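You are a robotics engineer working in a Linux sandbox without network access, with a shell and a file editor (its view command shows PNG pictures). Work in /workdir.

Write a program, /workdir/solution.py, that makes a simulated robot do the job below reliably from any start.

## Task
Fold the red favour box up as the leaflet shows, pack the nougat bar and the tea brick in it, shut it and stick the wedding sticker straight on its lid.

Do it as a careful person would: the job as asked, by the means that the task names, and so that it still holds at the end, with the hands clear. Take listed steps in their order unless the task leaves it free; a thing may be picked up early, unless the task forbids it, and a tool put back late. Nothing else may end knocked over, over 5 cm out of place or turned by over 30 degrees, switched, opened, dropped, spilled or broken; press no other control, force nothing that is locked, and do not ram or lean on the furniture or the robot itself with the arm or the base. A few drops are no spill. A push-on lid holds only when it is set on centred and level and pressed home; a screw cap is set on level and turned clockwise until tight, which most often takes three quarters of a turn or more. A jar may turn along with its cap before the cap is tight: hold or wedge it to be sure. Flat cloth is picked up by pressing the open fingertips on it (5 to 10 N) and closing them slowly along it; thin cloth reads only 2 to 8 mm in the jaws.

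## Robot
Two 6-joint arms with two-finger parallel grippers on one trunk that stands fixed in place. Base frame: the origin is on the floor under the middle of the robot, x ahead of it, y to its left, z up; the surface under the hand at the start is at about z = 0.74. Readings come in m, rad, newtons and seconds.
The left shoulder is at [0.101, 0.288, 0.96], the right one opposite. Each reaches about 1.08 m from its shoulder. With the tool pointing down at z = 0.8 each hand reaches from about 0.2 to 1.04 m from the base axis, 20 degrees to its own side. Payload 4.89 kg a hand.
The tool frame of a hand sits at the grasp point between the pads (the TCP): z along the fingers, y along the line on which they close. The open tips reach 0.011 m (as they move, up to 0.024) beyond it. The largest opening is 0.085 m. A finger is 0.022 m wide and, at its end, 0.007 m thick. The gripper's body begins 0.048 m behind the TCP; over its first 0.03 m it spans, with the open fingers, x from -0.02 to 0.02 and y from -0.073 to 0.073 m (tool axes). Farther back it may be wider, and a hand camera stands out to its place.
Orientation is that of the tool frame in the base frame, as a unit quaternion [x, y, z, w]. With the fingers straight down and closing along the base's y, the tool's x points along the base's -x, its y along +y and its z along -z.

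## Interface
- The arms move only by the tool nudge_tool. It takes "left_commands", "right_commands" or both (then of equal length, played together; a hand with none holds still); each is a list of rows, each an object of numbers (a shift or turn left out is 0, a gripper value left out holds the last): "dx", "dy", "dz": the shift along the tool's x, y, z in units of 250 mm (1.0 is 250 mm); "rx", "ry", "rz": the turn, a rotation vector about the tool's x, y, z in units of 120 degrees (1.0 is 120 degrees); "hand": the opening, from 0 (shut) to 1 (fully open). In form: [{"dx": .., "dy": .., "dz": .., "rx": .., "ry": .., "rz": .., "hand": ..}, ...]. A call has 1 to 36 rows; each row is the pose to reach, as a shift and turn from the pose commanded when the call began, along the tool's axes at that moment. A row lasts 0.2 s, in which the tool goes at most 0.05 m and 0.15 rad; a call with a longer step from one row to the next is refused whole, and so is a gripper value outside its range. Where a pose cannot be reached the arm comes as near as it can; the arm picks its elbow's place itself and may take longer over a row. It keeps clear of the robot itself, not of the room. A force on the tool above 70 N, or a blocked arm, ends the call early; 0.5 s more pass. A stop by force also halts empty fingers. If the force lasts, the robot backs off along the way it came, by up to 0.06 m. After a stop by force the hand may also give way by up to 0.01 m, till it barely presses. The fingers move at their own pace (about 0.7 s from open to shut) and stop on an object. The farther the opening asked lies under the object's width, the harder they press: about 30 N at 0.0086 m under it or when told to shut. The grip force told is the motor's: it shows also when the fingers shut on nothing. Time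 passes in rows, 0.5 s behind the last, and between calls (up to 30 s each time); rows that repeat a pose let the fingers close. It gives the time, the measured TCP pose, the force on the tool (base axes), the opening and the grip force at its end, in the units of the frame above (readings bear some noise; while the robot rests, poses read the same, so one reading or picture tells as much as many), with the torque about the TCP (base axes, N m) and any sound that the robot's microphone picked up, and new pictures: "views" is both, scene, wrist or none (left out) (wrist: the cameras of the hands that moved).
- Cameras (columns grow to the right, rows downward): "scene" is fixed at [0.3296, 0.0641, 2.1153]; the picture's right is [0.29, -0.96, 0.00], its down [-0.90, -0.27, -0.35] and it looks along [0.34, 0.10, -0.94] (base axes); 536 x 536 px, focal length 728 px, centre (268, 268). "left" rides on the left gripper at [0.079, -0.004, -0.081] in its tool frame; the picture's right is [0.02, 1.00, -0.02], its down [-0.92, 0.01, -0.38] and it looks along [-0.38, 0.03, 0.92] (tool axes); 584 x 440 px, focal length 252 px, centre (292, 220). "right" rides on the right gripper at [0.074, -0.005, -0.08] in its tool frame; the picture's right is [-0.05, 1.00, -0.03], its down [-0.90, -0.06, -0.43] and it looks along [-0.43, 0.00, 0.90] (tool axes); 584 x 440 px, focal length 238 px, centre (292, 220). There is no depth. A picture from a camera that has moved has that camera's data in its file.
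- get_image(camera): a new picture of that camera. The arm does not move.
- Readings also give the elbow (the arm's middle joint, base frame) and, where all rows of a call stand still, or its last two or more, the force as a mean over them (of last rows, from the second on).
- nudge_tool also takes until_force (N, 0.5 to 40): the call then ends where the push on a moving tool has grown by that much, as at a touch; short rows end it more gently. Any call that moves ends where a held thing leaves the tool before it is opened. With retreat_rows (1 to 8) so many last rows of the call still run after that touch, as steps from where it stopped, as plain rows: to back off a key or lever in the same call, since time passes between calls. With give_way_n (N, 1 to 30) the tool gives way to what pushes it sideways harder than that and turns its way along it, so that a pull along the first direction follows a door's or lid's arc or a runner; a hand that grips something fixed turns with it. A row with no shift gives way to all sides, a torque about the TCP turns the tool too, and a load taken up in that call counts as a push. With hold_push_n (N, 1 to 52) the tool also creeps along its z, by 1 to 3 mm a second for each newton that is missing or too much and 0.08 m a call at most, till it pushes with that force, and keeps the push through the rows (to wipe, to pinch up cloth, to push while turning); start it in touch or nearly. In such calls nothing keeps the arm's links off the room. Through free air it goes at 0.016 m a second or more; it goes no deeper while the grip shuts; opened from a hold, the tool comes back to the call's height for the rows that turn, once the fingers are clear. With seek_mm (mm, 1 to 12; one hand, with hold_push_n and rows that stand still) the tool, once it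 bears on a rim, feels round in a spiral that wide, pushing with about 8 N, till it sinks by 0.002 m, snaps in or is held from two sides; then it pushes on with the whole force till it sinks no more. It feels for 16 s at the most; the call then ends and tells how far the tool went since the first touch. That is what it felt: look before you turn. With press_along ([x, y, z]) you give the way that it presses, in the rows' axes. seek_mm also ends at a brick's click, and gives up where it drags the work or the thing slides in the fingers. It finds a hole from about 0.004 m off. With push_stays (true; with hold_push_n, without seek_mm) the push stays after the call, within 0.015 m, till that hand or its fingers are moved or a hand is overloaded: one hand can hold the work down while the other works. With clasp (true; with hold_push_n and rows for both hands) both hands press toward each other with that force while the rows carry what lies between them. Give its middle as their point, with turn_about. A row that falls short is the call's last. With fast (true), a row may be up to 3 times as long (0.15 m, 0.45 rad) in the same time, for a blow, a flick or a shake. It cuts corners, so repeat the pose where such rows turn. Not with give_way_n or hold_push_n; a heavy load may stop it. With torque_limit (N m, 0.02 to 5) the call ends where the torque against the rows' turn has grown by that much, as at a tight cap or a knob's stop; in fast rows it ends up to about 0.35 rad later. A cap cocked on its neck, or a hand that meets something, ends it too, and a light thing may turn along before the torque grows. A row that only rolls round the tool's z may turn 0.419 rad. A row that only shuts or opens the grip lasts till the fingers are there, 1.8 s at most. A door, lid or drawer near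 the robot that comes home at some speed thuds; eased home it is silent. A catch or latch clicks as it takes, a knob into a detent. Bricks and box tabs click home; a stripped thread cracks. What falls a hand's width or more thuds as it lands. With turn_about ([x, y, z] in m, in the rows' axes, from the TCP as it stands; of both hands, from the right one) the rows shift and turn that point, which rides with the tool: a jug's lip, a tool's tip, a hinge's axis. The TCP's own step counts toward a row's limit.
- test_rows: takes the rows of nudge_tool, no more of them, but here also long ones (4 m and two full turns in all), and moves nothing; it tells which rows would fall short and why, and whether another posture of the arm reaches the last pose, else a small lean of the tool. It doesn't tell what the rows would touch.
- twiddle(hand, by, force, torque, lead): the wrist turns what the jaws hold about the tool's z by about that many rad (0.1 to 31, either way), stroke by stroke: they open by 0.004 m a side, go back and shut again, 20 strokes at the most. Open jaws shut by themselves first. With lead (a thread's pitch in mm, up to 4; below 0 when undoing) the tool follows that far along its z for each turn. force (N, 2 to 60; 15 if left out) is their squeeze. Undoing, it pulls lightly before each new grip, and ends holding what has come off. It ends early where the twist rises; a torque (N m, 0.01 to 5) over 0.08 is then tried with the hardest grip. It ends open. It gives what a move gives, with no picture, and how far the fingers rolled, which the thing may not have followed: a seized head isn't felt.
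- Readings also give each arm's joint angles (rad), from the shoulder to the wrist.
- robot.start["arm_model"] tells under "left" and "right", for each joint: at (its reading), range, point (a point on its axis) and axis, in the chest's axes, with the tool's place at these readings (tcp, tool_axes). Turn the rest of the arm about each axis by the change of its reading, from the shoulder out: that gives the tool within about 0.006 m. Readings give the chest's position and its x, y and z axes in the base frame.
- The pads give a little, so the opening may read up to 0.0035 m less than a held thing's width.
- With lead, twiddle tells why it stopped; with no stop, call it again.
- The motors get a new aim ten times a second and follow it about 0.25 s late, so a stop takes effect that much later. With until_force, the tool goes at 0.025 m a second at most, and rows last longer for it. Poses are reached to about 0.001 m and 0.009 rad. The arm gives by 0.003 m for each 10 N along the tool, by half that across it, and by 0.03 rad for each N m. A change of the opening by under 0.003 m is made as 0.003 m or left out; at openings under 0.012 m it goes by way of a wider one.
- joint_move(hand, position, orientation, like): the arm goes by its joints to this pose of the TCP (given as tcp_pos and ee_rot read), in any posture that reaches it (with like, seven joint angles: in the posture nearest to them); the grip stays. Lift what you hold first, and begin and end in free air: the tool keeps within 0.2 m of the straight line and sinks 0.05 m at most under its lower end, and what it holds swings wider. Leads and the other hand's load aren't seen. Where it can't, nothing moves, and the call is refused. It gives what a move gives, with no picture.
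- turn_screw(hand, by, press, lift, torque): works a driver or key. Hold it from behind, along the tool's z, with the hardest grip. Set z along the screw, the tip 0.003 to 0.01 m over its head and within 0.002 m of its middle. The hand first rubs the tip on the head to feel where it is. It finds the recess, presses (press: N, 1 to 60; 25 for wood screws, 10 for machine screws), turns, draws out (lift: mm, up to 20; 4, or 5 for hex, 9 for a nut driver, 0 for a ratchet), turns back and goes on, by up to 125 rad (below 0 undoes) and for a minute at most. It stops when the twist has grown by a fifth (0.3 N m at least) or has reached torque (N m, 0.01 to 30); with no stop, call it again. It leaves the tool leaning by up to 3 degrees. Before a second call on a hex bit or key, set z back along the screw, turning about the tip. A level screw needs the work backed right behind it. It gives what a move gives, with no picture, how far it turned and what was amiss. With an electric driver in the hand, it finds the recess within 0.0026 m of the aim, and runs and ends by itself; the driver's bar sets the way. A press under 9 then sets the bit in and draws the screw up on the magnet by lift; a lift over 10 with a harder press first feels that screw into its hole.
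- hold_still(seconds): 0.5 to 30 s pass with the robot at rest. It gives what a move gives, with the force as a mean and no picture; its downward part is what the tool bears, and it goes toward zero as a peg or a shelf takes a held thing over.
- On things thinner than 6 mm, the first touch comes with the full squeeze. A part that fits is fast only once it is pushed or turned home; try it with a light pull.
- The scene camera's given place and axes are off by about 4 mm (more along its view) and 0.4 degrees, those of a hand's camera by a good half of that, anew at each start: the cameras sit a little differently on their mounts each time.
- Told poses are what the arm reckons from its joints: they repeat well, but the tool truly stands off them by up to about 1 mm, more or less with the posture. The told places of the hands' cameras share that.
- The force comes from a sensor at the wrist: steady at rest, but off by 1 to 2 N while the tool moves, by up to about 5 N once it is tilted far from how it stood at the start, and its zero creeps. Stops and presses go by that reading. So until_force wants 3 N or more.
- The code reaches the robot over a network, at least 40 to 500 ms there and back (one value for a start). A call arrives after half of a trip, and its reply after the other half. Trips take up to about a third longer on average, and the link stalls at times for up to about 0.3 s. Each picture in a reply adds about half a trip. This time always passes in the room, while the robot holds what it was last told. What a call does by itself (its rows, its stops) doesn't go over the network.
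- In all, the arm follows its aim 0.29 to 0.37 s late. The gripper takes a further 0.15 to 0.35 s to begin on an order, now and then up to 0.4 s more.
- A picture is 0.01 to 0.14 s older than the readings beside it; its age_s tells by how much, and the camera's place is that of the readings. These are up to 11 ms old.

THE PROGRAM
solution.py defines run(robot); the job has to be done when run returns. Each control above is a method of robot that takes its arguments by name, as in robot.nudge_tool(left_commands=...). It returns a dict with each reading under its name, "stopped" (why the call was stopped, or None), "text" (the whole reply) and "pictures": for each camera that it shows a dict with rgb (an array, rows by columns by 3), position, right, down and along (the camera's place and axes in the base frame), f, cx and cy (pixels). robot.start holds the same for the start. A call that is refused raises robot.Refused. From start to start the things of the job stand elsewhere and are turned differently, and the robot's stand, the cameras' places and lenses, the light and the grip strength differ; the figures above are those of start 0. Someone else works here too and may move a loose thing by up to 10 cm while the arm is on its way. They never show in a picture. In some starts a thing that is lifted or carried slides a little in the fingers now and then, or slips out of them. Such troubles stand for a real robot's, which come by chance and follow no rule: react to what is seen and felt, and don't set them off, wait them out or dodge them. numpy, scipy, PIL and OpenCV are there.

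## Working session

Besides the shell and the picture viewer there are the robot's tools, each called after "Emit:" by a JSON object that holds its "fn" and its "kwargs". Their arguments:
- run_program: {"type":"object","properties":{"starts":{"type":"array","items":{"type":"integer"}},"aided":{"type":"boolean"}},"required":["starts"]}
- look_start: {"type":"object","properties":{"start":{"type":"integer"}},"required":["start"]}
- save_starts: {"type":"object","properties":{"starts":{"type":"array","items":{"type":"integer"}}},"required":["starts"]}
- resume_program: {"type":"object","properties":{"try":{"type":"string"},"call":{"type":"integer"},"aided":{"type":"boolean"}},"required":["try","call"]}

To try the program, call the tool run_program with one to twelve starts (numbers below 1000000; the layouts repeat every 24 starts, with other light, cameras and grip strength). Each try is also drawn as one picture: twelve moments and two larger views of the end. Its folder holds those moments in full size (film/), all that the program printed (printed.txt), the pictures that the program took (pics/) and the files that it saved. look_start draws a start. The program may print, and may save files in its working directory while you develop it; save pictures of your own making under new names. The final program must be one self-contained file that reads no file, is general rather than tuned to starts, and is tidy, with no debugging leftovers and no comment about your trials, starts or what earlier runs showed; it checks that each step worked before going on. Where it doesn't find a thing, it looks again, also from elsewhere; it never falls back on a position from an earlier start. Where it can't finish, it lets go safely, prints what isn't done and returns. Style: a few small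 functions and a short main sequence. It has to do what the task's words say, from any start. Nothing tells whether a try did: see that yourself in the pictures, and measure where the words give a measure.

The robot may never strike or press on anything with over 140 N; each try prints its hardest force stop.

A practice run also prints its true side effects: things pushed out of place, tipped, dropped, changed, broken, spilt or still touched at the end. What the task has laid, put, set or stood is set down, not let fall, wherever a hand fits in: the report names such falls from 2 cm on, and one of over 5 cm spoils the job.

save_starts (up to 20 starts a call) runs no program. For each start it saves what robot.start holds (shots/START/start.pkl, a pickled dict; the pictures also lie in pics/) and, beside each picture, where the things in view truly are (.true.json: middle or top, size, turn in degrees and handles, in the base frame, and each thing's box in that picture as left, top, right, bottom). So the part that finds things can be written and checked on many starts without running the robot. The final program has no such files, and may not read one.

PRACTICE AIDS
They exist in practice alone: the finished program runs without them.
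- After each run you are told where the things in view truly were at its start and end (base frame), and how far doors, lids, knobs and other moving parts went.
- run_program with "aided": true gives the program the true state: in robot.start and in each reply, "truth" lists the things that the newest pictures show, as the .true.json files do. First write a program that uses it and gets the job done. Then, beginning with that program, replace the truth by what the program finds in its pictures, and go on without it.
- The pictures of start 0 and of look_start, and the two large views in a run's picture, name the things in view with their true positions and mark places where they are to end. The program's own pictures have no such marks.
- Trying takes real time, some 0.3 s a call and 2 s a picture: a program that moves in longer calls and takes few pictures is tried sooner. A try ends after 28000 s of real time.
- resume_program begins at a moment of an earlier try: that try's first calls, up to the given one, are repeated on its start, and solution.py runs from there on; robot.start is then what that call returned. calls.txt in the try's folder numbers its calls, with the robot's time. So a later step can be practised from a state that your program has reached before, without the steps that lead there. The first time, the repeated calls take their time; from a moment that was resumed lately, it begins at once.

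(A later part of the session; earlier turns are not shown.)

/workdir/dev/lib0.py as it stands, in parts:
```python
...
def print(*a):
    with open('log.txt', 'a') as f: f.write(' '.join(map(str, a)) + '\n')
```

```bash
cd /workdir && cat dev/dbg.py dev/main.py dev/f1.py dev/f2.py mk.sh last.sh lg.sh mont.py
```

```text
import pickle
np.set_printoptions(precision=1, suppress=True, linewidth=200)
def log(*a):
    with open('log.txt', 'a') as f: f.write(' '.join(map(str, a)) + '\n')
AB = {'front wall':'F','back wall':'B','lid':'lid','tuck flap':'tuck'}
for _a in ('left','right'):
    for _k,_v in {'front ear':'fe','back ear':'be','outer wall':'o','wall top':'t','inner wall':'i','lid wing':'w'}.items(): AB[_a+' '+_k]=_a[0].upper()+_v
class Spy:
    def __init__(s, robot):
        s.r = robot; s.start = robot.start; s.Refused = robot.Refused; s.n = 0; s.T = {}; s.note(robot.start)
    def note(s, o):
        for k in o.get('truth') or []: s.T[k['name'].replace('red favour box ', '')] = dict(k, n=s.n)
    def __getattr__(s, name):
        def f(**kw):
            s.n += 1
            o = getattr(s.r, name)(**kw)
            if o.get('pictures'): s.note(o)
            st = o.get('stopped')
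            if st and 'as much as was asked' not in st and 'left the tool' not in st: log(f'  #{s.n} stopped:', st[:150])
            for l in o.get('text', '').split('\n'):
                if any(w in l.lower() for w in ('sound', 'click', 'thud', 'short', 'crack')): log(f'  #{s.n}', l[:200])
            return o
        return f
class TrueJob:
    def __init__(s, robot, H=None):
        s.robot = robot = Spy(robot); s.readings = dict(robot.start)
        if 'left_tcp_pos' not in s.readings or s.readings.get('time_s', 0) > 0: s.readings.update(robot.hold_still(seconds=.5))
        s.hand = {d: Hand(robot, d, s.readings) for d in (1, -1)}
        for h in s.hand.values():
            if h.gap < 4: h.gap = 0
        s.was = {}; s.box = Frame(); s.box.H = H
        s.locate(['scene', 'left', 'right'] if 'red favour box' not in robot.T or s.readings.get('time_s', 0) > 0 else [])
    def locate(s, cams=('scene',)):
        n0 = s.robot.n + bool(cams)
        for c in cams: s.robot.get_image(camera=c)
        T = {k: v for k, v in s.robot.T.items() if v['n'] >= n0}; B = s.box
        if 'red favour box' not in T: return log('box not seen')
        b = T['red favour box']; P = lambda k: np.array(T[k]['pivot']) * 1000
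        B.origin = np.array(b['centre']) * 1000 - [0, 0, 1.5]; B.L, B.W = np.array(b['size'][:2]) * 1000; B.yaw = (b['yaw'] + 180) % 180 - 90
        if 'left outer wall' in T and 'right outer wall' in T:
            d = P('left outer wall') - P('right outer wall'); B.yaw = np.degrees(np.arctan2(-d[0], d[1]))
        if B.H is None: B.H = np.mean([np.linalg.norm(P(a + ' wall top') - P(a + ' outer wall')) for a in ('left', 'right') if a + ' wall top' in T and a + ' outer wall' in T]); log('LWH', B.L, B.W, B.H)
    def rep(s, tag, cams='', hands=(1, -1)):
        seen = {}; B = s.box
        for c in cams:
            for k in s.robot.get_image(camera={'s': 'scene', 'l': 'left', 'r': 'right'}[c]).get('truth', []):
                if 'now' in k: seen[AB[k['name'].replace('red favour box ', '')]] = k['now']
                elif k['name'] == 'red favour box': seen['box'] = '%d,%d,%d/%d/%d' % (*np.round(B.local(np.array(k['centre']) * 1000) - [0, 0, 1.5]), round((k['yaw'] - B.yaw + 180) % 180 - 90), k['tilt'])
        log(f'#{s.robot.n}', tag, *["%s:%.0f,%.0f,%.1f f%.0f,%.0f,%.0f g%.0f" % (h.name[0], *h.tip(B), *h.force(B), h.width) for h in (s.hand[d] for d in hands)],
            ' '.join(f'{k}={v}' if k == 'box' else f'{k}={v:.0f}' for k, v in sorted(seen.items()) if (v != s.was.get(k) if k == 'box' else abs(v - s.was.get(k, 0)) > 1.5)))
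        s.was.update({k: v for k, v in seen.items() if k == 'box' or abs(v - s.was.get(k, 0)) > 1.5})
def run(robot):
    try:
        main(robot)
    except Exception as e:
        import traceback
        log('EXC', repr(e), [f'{f.name}:{f.lineno}' for f in traceback.extract_tb(e.__traceback__)][1:])
def hold_down(job, side, x, y, axes, gap, force=40, above=30):
    hand, box = job.hand[side], job.box
    hand.move(box, ((x, y, above), axes, gap), ((x, y, 18),))
    hand.touch(box, -25 * Z, 4)
    hand.press(force)

def let_go(job, side, height):
    hand, box = job.hand[side], job.box
    hand.shift(box, 20 * Z, step=10)
    hand.shift(box, (height - hand.tip(box)[2]) * Z)

def lift_flap(job, hand, hinge, outward, length, axes, force, stages=(30, 52, 72)):
    """The shut fingers bear on the flap's cut edge and carry it up round its crease."""
    box = job.box
    ray = lambda a: outward * cos(a) + Z * sin(a)
    edge = hinge + outward * (length + 11)
    hand.move(box, (edge - 16 * outward + 45 * Z, axes, 0), (edge - 16 * outward + 12 * Z,))
    hand.touch(box, -16 * Z)
    level = (hand.tip(box)[2] - 2.3) * Z
    hand.move(box, (edge - 16 * outward + 7 * Z,), (edge + 5 * outward + 7 * Z,), (edge + 5 * outward + level,), step=7)
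    hand.move(box, (edge + 4 * outward + level,))
    hand.touch(box, -16 * outward, 3.5)
    job.rep('edge', '', [hand.side])
    hand.touch(box, -5 * Z, 6)
    hand.push(box, -ray(15), force, *[STILL] * 6, push_stays=True)
    job.rep('pre', '', [hand.side])
    centre = hand.tip(box) - length * outward
    for first, last in zip((0, *stages), stages):
        hand.push(box, -ray((first + last) / 2), force, *[(centre + length * ray(a),) for a in span(first, last, 6)[1:]], push_stays=True)
        job.rep('arc', '', [hand.side])

def front_up(job, side):
    box, hand = job.box, job.hand[side]
    hold_down(job, -side, box.W / 2 - 37, side * 15, tool(90 * side, 0, -side * 35), 50, 52)
    job.rep('held')
    hinge = np.array([-box.W / 2, side * 26, 0])
    lift_flap(job, hand, hinge, -X, box.H, tool(), 16)
    hand.wait(3)
    hand.move(box, (hand.tip(box) + [-3, 0, 20],), (hinge + [-38, 0, box.H + 15], tool(-90 * side, 0, side * 15), 60), STILL)
    job.rep('rest', 's'); job.locate(); assert job.robot.T['front wall']['now'] > 20
    hand.move(box, (hinge + [-38, 0, 22],), (hinge + [-25, 0, 22],), (hinge + [0, 0, box.H - 22],), step=10)
    hand.grip(0)
    job.rep('pinched', 's')

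def break_back(job, side):
    box, hand, other = job.box, job.hand[side], job.hand[-side]
    let_go(job, -side, 30)
    x = box.W / 2 + box.H + 38
    other.move(box, ((60, -side * 60, 60), None, 0), ((x, -side * 60, 70), tool(0, -10, -side * 30)), turn=8.5)
    hold_down(job, -side, x, -side * 60, tool(-90 * side, 0, -side * 35), 0, 30)
    centre = hand.tip(box) + box.W * X
    arc = lambda first, last: [(centre + box.W * (Z * sin(a) - X * cos(a)),) for a in span(first, last, 5)]
    hand.move(box, *arc(0, 110))
    job.rep('swung', 's')
    hand.wait(5)
    hand.move(box, *arc(110, 65))
    let_go(job, -side, 40)
    other.move(box, ((x, -side * 110, 95),), ((x - 40, -side * 190, 130),))
    hand.move(box, *arc(65, 0))
    job.rep('laid', 's')

def wall_point(box, end, angle, y, radius):
    """Where the shut fingertips are when their lower edge bears on the front (-1) or back (+1) wall."""
    return np.array([end * (box.W / 2 + 11 + radius * cos(angle) + 1.5 * sin(angle)), y, 3 + radius * sin(angle) - 1.5 * cos(angle)])

def overfold(job, hand, end, angle):
    box = job.box
    at = lambda a: wall_point(box, end, a, hand.side * 35, box.H - 11)
    hand.move(box, *[(at(a),) for a in span(133, angle, 3)])
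    for _ in range(6):
        miss = hand.tip(box)[2] - at(angle)[2]
        job.rep(f'over {miss:.1f}', '', [hand.side])
        hand.move(box, (hand.tip(box) - Z * (.8 * miss if hand.force(box)[2] < 45 else 0),), *[STILL] * 4)
    job.rep('held', 's')

def back_free(job, side):
    box, hand, other = job.box, job.hand[side], job.hand[-side]
    other.move(box, ((0, -side * (box.L / 2 + box.H + 28), 110), tool(0, 0, -side * 10)))
    hold_down(job, -side, 0, -side * (box.L / 2 + box.H + 28), tool(90 * side, 0, -side * 6), 55, 48)
    hand.grip(70)
    hand.move(box, (hand.tip(box) + [-20, 0, 50],), ((0, side * 190, 150), tool(0, -10, side * 45), 0))
    job.rep('freed', 's'); job.locate()

def back_up(job, side):
    box, hand = job.box, job.hand[side]
    hinge = np.array([box.W / 2, 0, 0])
    radius = box.H + box.W + 5
    def at(a, out=0):
        lean = np.interp(a, [40, 90], [-15, 0])
        axes = tool(0, lean, side * np.interp(a, [50, 90], [42, 55]))
        return (hinge + radius * (X * cos(a) + Z * sin(a)) + rot(Y, lean) @ [11, side * (box.L / 2 - 16), -15] + axes[:, 2] * (25 - out), axes, 0)
    hand.move(box, at(35, 70), *map(at, span(35, 108, 5)))
    edge, low = side * (box.L / 2 - 16), box.H - 11
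    way = [(wall_point(box, 1, 108, edge, 140),), *[(wall_point(box, 1, a, edge, low), tool(0, 0, side * 55)) for a in (108, 120, 133)],
           (wall_point(box, 1, 133, side * 35, low), tool(0, 0, side * 25))]
    hand.move(box, *way, step=12)
    job.rep('133', 's')
    overfold(job, hand, 1, 150)
    hand.move(box, *way[:0:-1], (wall_point(box, 1, 70, edge, low),), ((box.W / 2 + 55, edge, 70),), ((box.W / 2 + 55, edge + side * 30, 90),), ((box.W / 2 + 50, side * 180, 110),), step=15)
    job.rep('back rest', 's' + job.hand[-side].name[0])
    hand.move(box, ((-40, side * 190, 100), tool(0, -10, side * 15)), ((-box.W / 2 - 75, side * 35, 90),), ((-box.W / 2 - 75, side * 35, 15), tool(0, 0, side * 10)),
              *[(wall_point(box, -1, a, side * 35, low),) for a in span(50, 133, 8)])
    overfold(job, hand, -1, 150)
    hand.move(box, *[(wall_point(box, -1, a, side * 35, low),) for a in span(133, 70, 8)])
    job.rep('front rest', 'slr')

def main(robot):
    job = TrueJob(robot); box = job.box
    pusher = max((1, -1), key=lambda d: min(job.hand[d].slack(box, (230, d * 60, 80), tool(0, -15, d * 42)), job.hand[-d].slack(box, (165, -d * 60, 0), tool(0, 0, -d * 35))))
    front_up(job, pusher)
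    job.locate(); break_back(job, pusher)
    back_free(job, pusher); back_up(job, pusher)
def back_ear(job, side):
    box, hand = job.box, job.hand[side]
    hinge = np.array([box.W / 2, side * (box.L / 2 - 3.5), 0])
    def at(a, z=None):
        along, out = np.array([-sin(a), side * cos(a), 0]), np.array([cos(a), side * sin(a), 0])
        z = np.interp(a, [90, 160], [18, 8.5]) if z is None else z
        return (hinge + 36 * along + (1.5 + 11 * abs(cos(a)) + 7 * abs(sin(a))) * out + z * Z,
                tool(0, np.interp(a, [0, 40], [0, -10]), side * np.interp(a, [55, 105], [52, 5])), 0)
    first = at(-30)
    hand.move(box, ((-70, side * (box.L / 2 + 30), 110), tool(0, 0, side * 25)), ((0, side * (box.L / 2 + 70), 60), first[1], 0), (first[0] + [0, side * 45, 20],), first)
    hand.move(box, *map(at, span(-30, 90, 8)))
    hand.move(box, *map(at, span(90, 165, 8)))
    hand.move(box, *[at(165, z) for z in np.linspace(8.5, 5.5, 25)])
    job.rep('held', 's', [side])
    hand.move(box, *[(at(a, 8)[0],) for a in span(160, 80, 10)])
    hand.shift(box, [-15, 0, 90])
    job.rep('rest', 's' + hand.name[0], [side])

def front_ear(job, side):
    box, hand = job.box, job.hand[side]
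    hinge = np.array([-box.W / 2, side * (box.L / 2 - 3.5), 0])
    def at(a, z=None):
        along, out = np.array([sin(a), side * cos(a), 0]), np.array([-cos(a), side * sin(a), 0])
        z = np.interp(a, [40, 90, 160], [11, 18, 8.5]) if z is None else z
        return (hinge + 36 * along + (1.5 + 11 * abs(cos(a)) + 7 * abs(sin(a))) * out + z * Z,
                tool(0, 0, side * np.interp(a, [110, 160], [15, 5])), 0)
    hand.move(box, at(-35, 95), at(-35))
    hand.move(box, *map(at, span(-35, 40, 8)))
    job.rep('40', 's', [side])
    hand.move(box, *map(at, span(40, 165, 8)))
    hand.move(box, *[at(165, z) for z in np.linspace(8.5, 5.5, 25)])
    job.rep('held', 's', [side])
    hand.move(box, *[(at(a, 8)[0],) for a in span(165, 80, 10)])
    hand.shift(box, [0, 0, 90])
    job.rep('rest', 's' + hand.name[0], [side])

def hold_wall(job, side):
    box = job.box
    y = side * (box.L / 2 + box.H + 28)
    job.hand[side].move(box, ((-10, y, 110), tool(-90 * side, 0, side * 6), 55))
    hold_down(job, side, 0, y, tool(-90 * side, 0, side * 6), 55, 40)

def hold_floor(job, side):
    box = job.box
    y = side * (box.L / 2 - 62)
    job.hand[side].move(box, ((-40, side * 120, 100), tool(0, -8, side * 4), 0), ((-32, y, 100),))
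    hold_down(job, side, -box.W / 2 + 35, y, None, 0, 35)

def side_wall(job, side):
    box, hand = job.box, job.hand[side]
    out = side * Y
    hinge, length = out * box.L / 2, 2 * box.H + 4.5
    hand.move(box, ((0, side * 200, 110), tool(-90 * side), 0))
    lift_flap(job, hand, hinge, out, length, tool(-90 * side), 9, (25, 50, 70))
    hand.wait(2)
    hand.move(box, (hand.tip(box) + 20 * Z,), (hinge + out * (length + 35) + 110 * Z, tool(), 50))
    job.rep('rest', 's' + hand.name[0]); job.locate()
    finger = 31.5 * out + 4 * X
    hand.move(box, *[(hinge + length * (out * cos(a) + Z * sin(a)) - 20 * Z + 5 * out + finger,) for a in span(22, 90, 6)])
    job.rep('up', 's')
    top = hinge + (box.H + 3) * Z - 3 * out
    for first, last in ((10, 50), (50, 90), (90, 120)):
        hand.move(box, *[(top + 44 * (Z * cos(a) - out * sin(a)) + finger,) for a in span(first, last, 8)])
        job.rep(f'over {last}', 's')
    for gap, z in ((36, 30), (26, 24), (18, 22), (13, 22), (8, 22), (3, 22)):
        hand.move(box, (hinge + out * (2 - max(gap, 10) / 2) + 4 * X + z * Z, None, gap), STILL, STILL, STILL, step=3)
        job.rep(f'gap {gap}', 's')
    hand.grip(24); hand.shift(box, 80 * Z)
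    job.rep('done', 'slr')

def main(robot):
    job = TrueJob(robot); box = job.box
    back_up(job, RIGHT); back_ear(job, RIGHT); front_ear(job, RIGHT)
    hold_wall(job, RIGHT); let_go(job, LEFT, 110); job.locate()
    back_ear(job, LEFT); front_ear(job, LEFT)
    hold_floor(job, LEFT); let_go(job, RIGHT, 110); job.locate()
    side_wall(job, RIGHT)
#!/bin/bash
cd /workdir; cat "$@" > solution.py; python3 -m py_compile solution.py
#!/bin/bash
ls -d /workdir/runs/*/ | sort -V | tail -1
#!/bin/bash
d=${1:-$(/workdir/last.sh)}; echo $d; sed -E 's/ [A-Za-z]+=-?0\.[0-9]\b//g' $d/log.txt
import sys,glob
from PIL import Image, ImageDraw
out=sys.argv[1]; cols=int(sys.argv[2]); sc=float(sys.argv[3]); fs=sys.argv[4:]
ims=[Image.open(f).convert('RGB') for f in fs]
w=int(max(i.width for i in ims)*sc); h=int(max(i.height for i in ims)*sc)
W=Image.new('RGB',(cols*w,((len(ims)+cols-1)//cols)*h))
for k,im in enumerate(ims):
    im=im.resize((int(im.width*sc),int(im.height*sc)),Image.BICUBIC); ImageDraw.Draw(im).text((3,3),fs[k].split('/')[-1],fill=(255,255,0))
    W.paste(im,((k%cols)*w,(k//cols)*h))
W.save(out)
```

```bash
cd /workdir && ./lg.sh runs/029_start7 && ls runs/029_start7/pics | head -50 && tail -30 runs/029_start7/calls.txt | cut -c1-160; nproc; python3 -c "import mujoco" ; pip list 2>/dev/null | head -40
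```

```text
runs/029_start7
LWH 192.0 118.0 66.55069817708227
#7 133 l:-3,191,2.8 f-7,-1,48 g62 r:33,-35,44.0 f3,-2,2 g0 B=134 box=0,0,0/0/0
#8 over 6.7 r:26,-34,38.7 f10,-1,10 g0 
#9 over 3.1 r:24,-34,35.2 f3,-0,16 g0 
#10 over 0.8 r:24,-34,32.8 f2,-1,16 g0 
#11 over -0.1 r:24,-35,31.9 f2,-1,15 g0 
#12 over -0.4 r:24,-34,31.6 f2,-1,14 g0 
#13 over -0.5 r:24,-34,31.5 f2,-1,14 g0 
#15 held l:-4,191,2.8 f-7,0,47 g62 r:24,-34,31.4 f2,-1,14 g0 B=148 Lbe=-29 Rbe=-29
#18 back rest l:-3,191,2.7 f-8,0,48 g62 r:108,-179,104.3 f3,-1,2 g0 Lbe=-14 Rbe=-14
#20 over 5.2 r:-23,-35,37.3 f-8,0,14 g0 
#21 over 1.8 r:-21,-35,33.9 f-2,0,14 g0 
#22 over 0.4 r:-20,-35,32.5 f-0,-0,14 g0 
#23 over -0.0 r:-20,-35,32.1 f1,2,14 g0 
#24 over -0.4 r:-20,-35,31.7 f1,2,12 g0 
#25 over -0.4 r:-20,-35,31.7 f1,2,13 g0 
#27 held l:-3,191,2.7 f-7,0,47 g62 r:-21,-35,32.0 f1,-0,11 g0 B=84 F=148 Lfe=-28 Rfe=-28 box=3,0,0/0/0
#31 front rest l:-3,191,2.7 f-7,-0,47 g62 r:-91,-35,49.4 f1,-1,1 g0 F=88 Lfe=-12 Rfe=-12
#36 held r:36,-62,5.4 f0,-1,0 g0 Rbe=-29 box=1,2,0/0/0
#40 rest r:10,-109,98.0 f0,-0,0 g0 
#43 40 r:-48,-130,10.7 f-4,-2,2 g0 F=98 Rfe=26 Ro=-2 box=4,2,1/0/1
#46 held r:-34,-65,13.4 f2,-50,31 g0 F=92 Lfe=-21 Rfe=87 Ro=-0 box=11,55,0/0/0
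#50 rest r:-32,-96,86.5 f0,0,-0 g0 Lfe=-29 Rfe=50 box=16,50,0/2/0
#65 held l:36,61,5.3 f-1,2,0 g0 B=68 F=88 Lbe=153 Lfe=-14 Lw=131 Ri=2 Ro=-4 box=3,-1,1/-1/1
#69 rest l:10,109,97.6 f-1,1,-0 g0 Lbe=86 Lw=74 Rt=2
#72 40 l:-47,130,11.2 f-5,4,2 g0 F=97 Lfe=21 box=7,-2,3/-2/1
#75 held l:-36,61,6.2 f-1,-0,0 g0 F=88 Lfe=9 Rbe=-27 box=36,-11,1/-9/1
#79 rest l:-25,109,97.3 f-0,-0,-1 g0 
  #81 stopped: stopped in row 3 (left hand): the force on the tool passed its limit at 88 N (the readings are from after the stop); the commanded pose is now the mea
EXC Trouble('the left hand was stopped in row 3 (left hand): the force on the tool passed its limit at 88 N (the readings are from after the stop); the commanded pose is now the measured one') ['main:423', 'hold_floor:394', 'hold_down:238', 'move:148', 'nudge:116']
067_scene.json
067_scene.png
069_scene.json
069_scene.png
070_left.json
070_left.png
071_right.json
071_right.png
075_scene.json
075_scene.png
084_scene.json
084_scene.png
086_scene.json
086_scene.png
087_left.json
087_left.png
098_scene.json
098_scene.png
100_scene.json
100_scene.png
101_left.json
101_left.png
102_right.json
102_right.png
108_scene.json
108_scene.png
111_scene.json
111_scene.png
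112_right.json
112_right.png
115_scene.json
115_scene.png
119_scene.json
119_scene.png
122_scene.json
122_scene.png
123_right.json
123_right.png
134_scene.json
134_scene.png
140_scene.json
140_scene.png
143_scene.json
143_scene.png
144_left.json
144_left.png
147_scene.json
147_scene.png
150_scene.json
150_scene.png
101 192.8 s nudge_tool
102 195.2 s nudge_tool
103 197.6 s nudge_tool
104 198.9 s nudge_tool
105 200.3 s nudge_tool
106 201.4 s nudge_tool
107 202.4 s nudge_tool
108 205.2 s nudge_tool
109 205.2 s get_image
110 210.2 s nudge_tool
111 214.1 s nudge_tool
112 217.0 s nudge_tool
113 222.8 s nudge_tool
114 222.8 s get_image
115 225.3 s nudge_tool
116 226.7 s nudge_tool
117 226.7 s get_image
118 226.8 s get_image
119 228.8 s nudge_tool
120 231.7 s nudge_tool
121 231.7 s get_image
122 236.6 s nudge_tool
123 242.3 s nudge_tool
124 242.3 s get_image
125 245.1 s nudge_tool
126 246.4 s nudge_tool
127 246.5 s get_image
128 246.5 s get_image
129 248.1 s nudge_tool
130 249.4 s nudge_tool
2
```

View /workdir/start0/pics/000_scene.png

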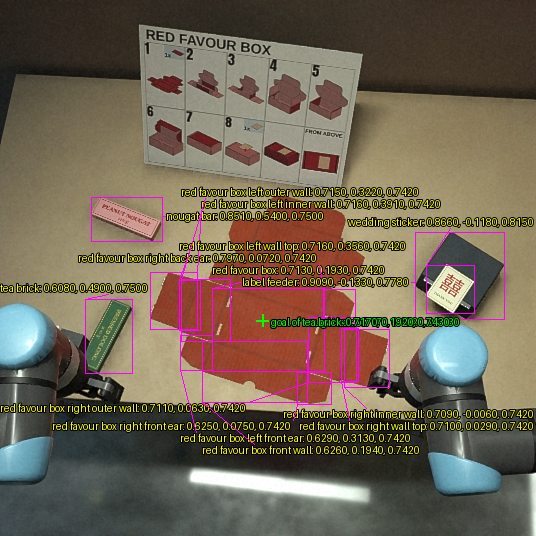

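View /workdir/runs/029_start7/film.png

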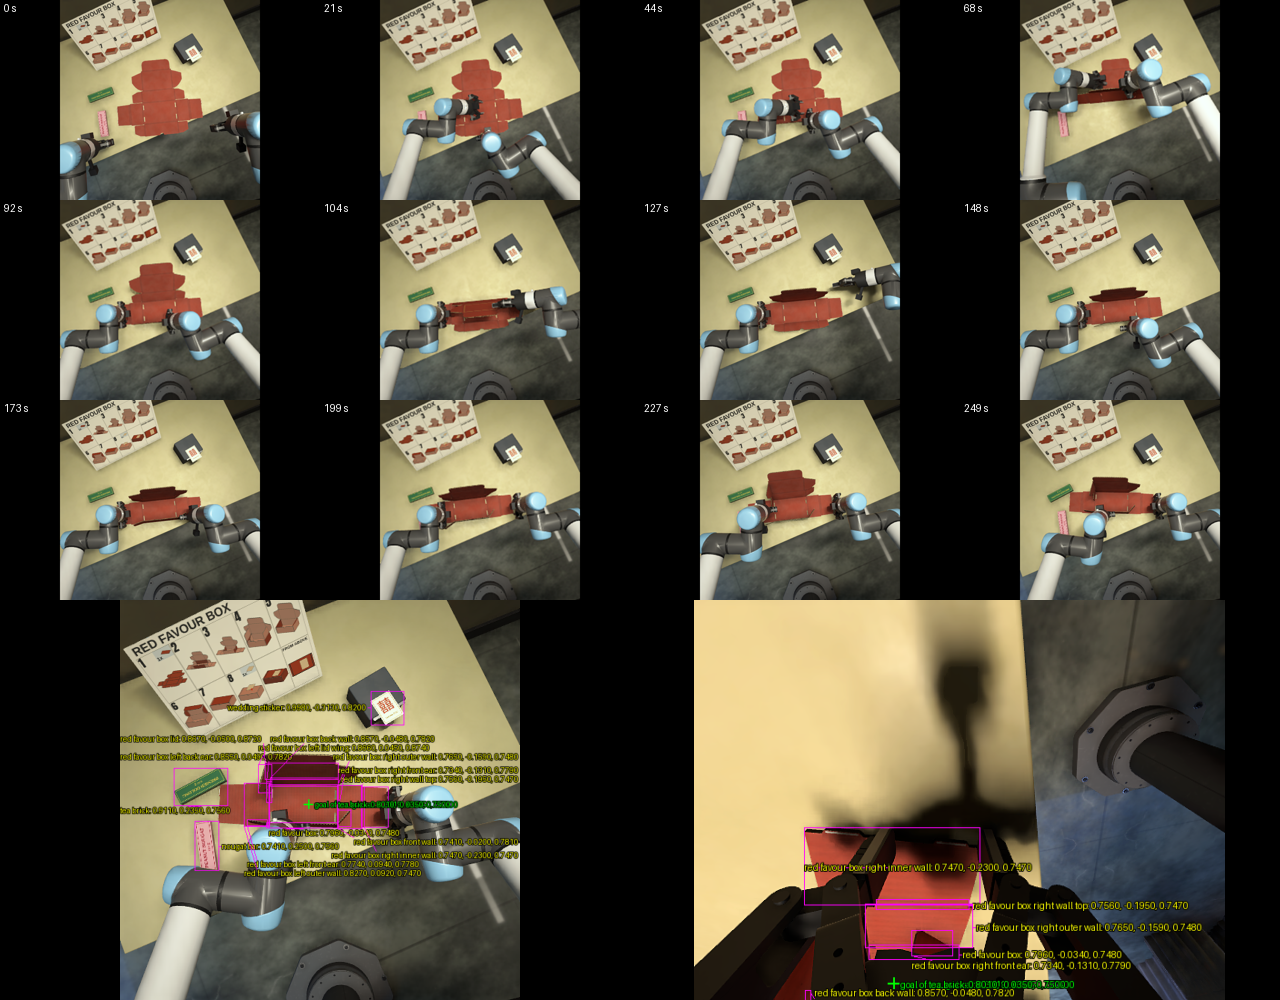

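```bash
cd /workdir && ls v | head -50; python3 - <<'E'
from PIL import Image
im=Image.open('shots/0/pics/000_scene.png').crop((130,15,370,200)).resize((1200,925),Image.LANCZOS); im.save('v/leaf0.png')
E
python3 mont.py v/m.png 2 1.1 runs/029_start7/pics/086_scene.png runs/029_start7/pics/087_left.png runs/029_start7/pics/101_left.png runs/029_start7/pics/102_right.png runs/029_start7/pics/112_right.png runs/029_start7/pics/123_right.png
```

```text
a.png
box0.png
leaf0.png
m.png
m2.png
scenes0.png
scenes1.png
```

View /workdir/v/leaf0.png

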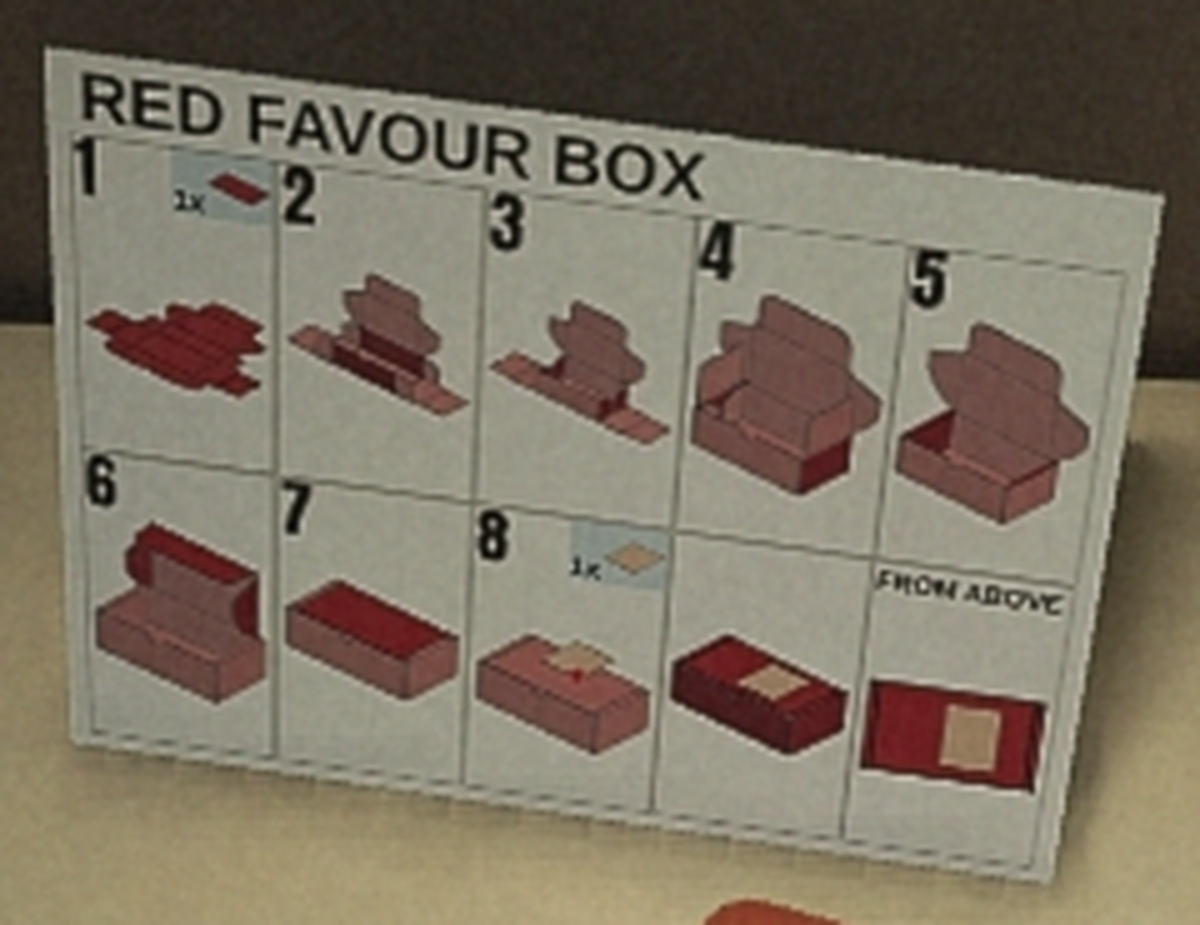

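View /workdir/v/m.png

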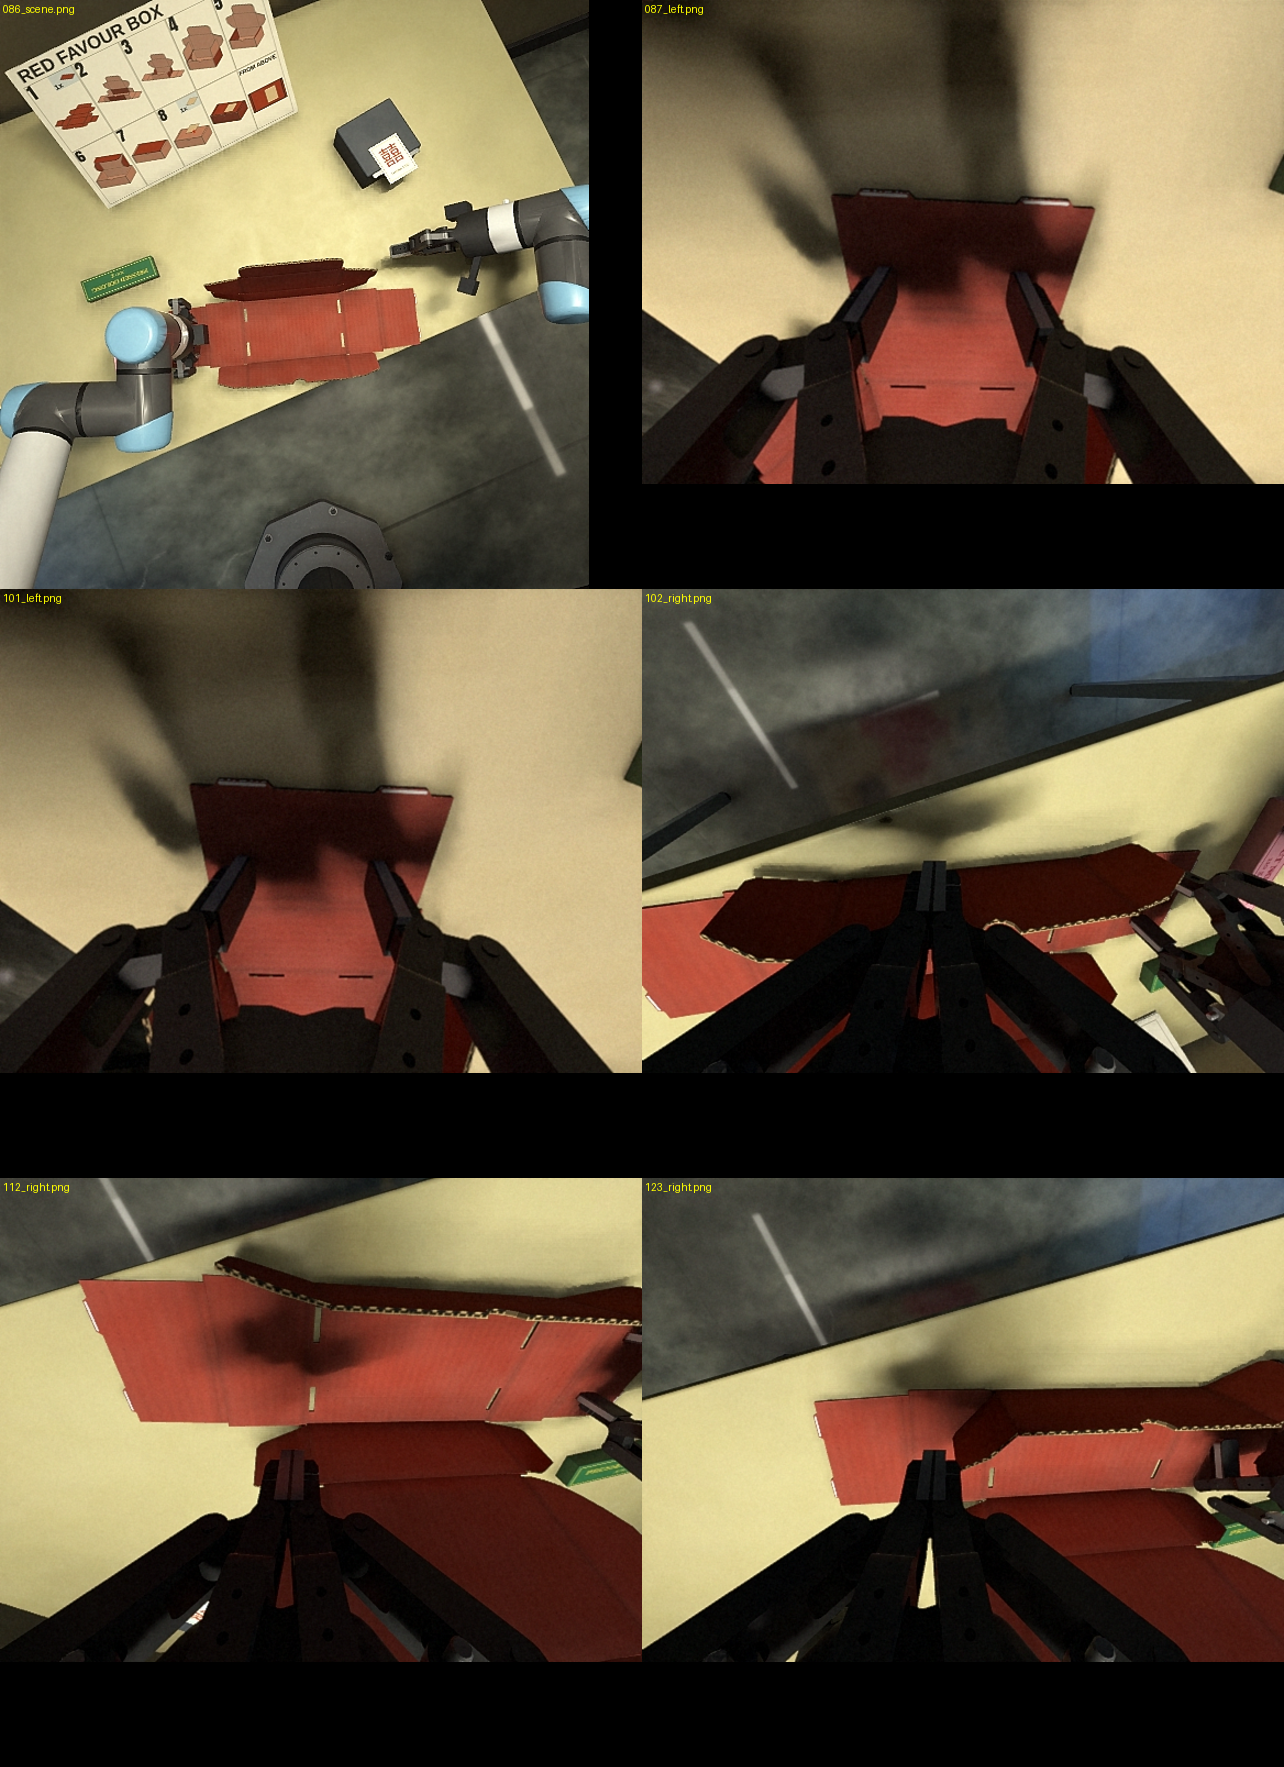

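```bash
cd /workdir && python3 - <<'E'
import json
t=json.load(open('shots/7/pics/000_scene.true.json'))
t=t if isinstance(t,list) else t.get('things',t)
for k in t:
    if any(w in k['name'] for w in ('left inner','tuck','sticker','feeder','nougat')) or k['name'] in('red favour box','red favour box lid'): print(k)
E
cat dev/kin.py; tail -5 runs/029_start7/printed.txt | cut -c1-300; ls runs/029_start7
```

```text
{'name': 'red favour box', 'centre': [0.735, -0.068, 0.747], 'size': [0.192, 0.118, 0.003], 'yaw': -97.0, 'tilt': 0, 'foot_top_z': [0.746, 0.749], 'box': [220, 267, 317, 334]}
{'name': 'nougat bar', 'centre': [0.741, 0.25, 0.756], 'size': [0.14, 0.042, 0.02], 'yaw': -3.0, 'tilt': 0, 'foot_top_z': [0.746, 0.766], 'box': [100, 296, 132, 368]}
{'name': 'wedding sticker', 'centre': [0.998, -0.313, 0.82], 'size': [0.06, 0.076, 0.0], 'yaw': -71.0, 'tilt': 0, 'foot_top_z': [0.819, 0.822], 'box': [336, 122, 380, 167]}
{'name': 'red favour box left inner wall', 'centre': [0.76, 0.134, 0.747], 'handles': [[0.763, 0.159, 0.747]], 'moves': 'turns', 'axis': [0.99, -0.13, 0.0], 'pivot': [0.756, 0.101, 0.747], 'now': 0.0, 'shut_open': [90.0, 0.0], 'box': [153, 281, 189, 337]}
class Arm:
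    def __init__(s, m, chest_p=(0, 0, .96), chest_R=np.eye(3)):
        k = [0, 1, 3, 4, 5, 6]
        s.at = np.array(m['at'])[k]; s.range = np.array(m['range'])[k]
        C = np.array(chest_R).T
        s.pt = np.array(m['point'])[k] @ C.T + chest_p; s.ax = np.array([unit(a) for a in np.array(m['axis'])[k] @ C.T])
        s.tcp = C @ m['tcp'] + chest_p; s.R = C @ np.array(m['tool_axes']).T
    def fk(s, q):
        R = np.eye(3); t = np.zeros(3); P = []; A = []
        Rs = Rot.from_rotvec(s.ax * (q - s.at)[:, None]).as_matrix()
        for i in range(6):
            P.append(R @ s.pt[i] + t); A.append(R @ s.ax[i])
            t = R @ (s.pt[i] - Rs[i] @ s.pt[i]) + t; R = R @ Rs[i]
        return R @ s.tcp + t, R @ s.R, np.array(P), np.array(A)
    def ik(s, p, R, q):
        q = np.array(q, float)
        for _ in range(100):
            pc, Rc, P, A = s.fk(q)
            e = np.r_[p - pc, .3 * Rot.from_matrix(R @ Rc.T).as_rotvec()]
            if np.linalg.norm(e) < 1e-4: break
            J = np.vstack([np.cross(A, pc - P).T, .3 * A.T])
            d = J.T @ np.linalg.solve(J @ J.T + 1e-4 * np.eye(6), e)
            q = np.clip(q + d * min(1, .3 / np.abs(d).max()), *s.range.T)
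        return q, np.linalg.norm(e)
calls.txt
film
film.png
log.txt
pics
printed.txt
solution.py
```

```bash
cd /workdir && python3 - <<'E'
import json,glob
seen={}
for f in glob.glob('shots/*/pics/*.true.json'):
    t=json.load(open(f)); t=t if isinstance(t,list) else t.get('things',t)
    for k in t: seen.setdefault(k['name'],k)
for n,k in seen.items(): print(n,{a:b for a,b in k.items() if a in('shut_open','now','size')}, [a for a in k if a not in ('name','centre','size','yaw','tilt','foot_top_z','box','handles','moves','axis','pivot','now','shut_open')])
E
cat runs/029_start7/printed.txt | head -c 600; python3 mont.py v/m.png 2 1.1 runs/029_start7/pics/13[4]_scene.png runs/029_start7/pics/140_scene.png runs/029_start7/pics/108_scene.png runs/029_start7/pics/119_scene.png
```

```text
red favour box {'size': [0.193, 0.108, 0.003]} []
nougat bar {'size': [0.14, 0.042, 0.02]} []
red favour box inside {'size': [0.149, 0.082]} ['top']
tea brick {'size': [0.14, 0.042, 0.02]} []
wedding sticker {'size': [0.06, 0.076, 0.0]} []
red favour box left inner wall {'now': 0.0, 'shut_open': [90.0, 0.0]} []
red favour box right front ear {'now': -0.0, 'shut_open': [90.0, 0.0]} []
red favour box left wall top {'now': 0.0, 'shut_open': [90.0, 0.0]} []
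red favour box left outer wall {'now': -0.0, 'shut_open': [90.0, 0.0]} []
red favour box left front ear {'now': -0.0, 'shut_open': [90.0, 0.0]} []
red favour box right wall top {'now': 0.0, 'shut_open': [90.0, 0.0]} []
red favour box right inner wall {'now': 0.0, 'shut_open': [90.0, 0.0]} []
red favour box right outer wall {'now': -0.0, 'shut_open': [90.0, 0.0]} []
red favour box front wall {'now': 0.0, 'shut_open': [90.0, 0.0]} []
red favour box left back ear {'now': 0.0, 'shut_open': [90.0, 0.0]} []
red favour box right back ear {'now': 0.0, 'shut_open': [90.0, 0.0]} []
red favour box back wall {'now': -0.0, 'shut_open': [90.0, 0.0]} []
label feeder {'size': [0.12, 0.118, 0.075]} []
red favour box left lid wing {'now': 0.0, 'shut_open': [90.0, 0.0]} []
red favour box right lid wing {'now': 0.0, 'shut_open': [90.0, 0.0]} []
red favour box lid {'now': -0.0, 'shut_open': [90.0, 0.0]} []
```

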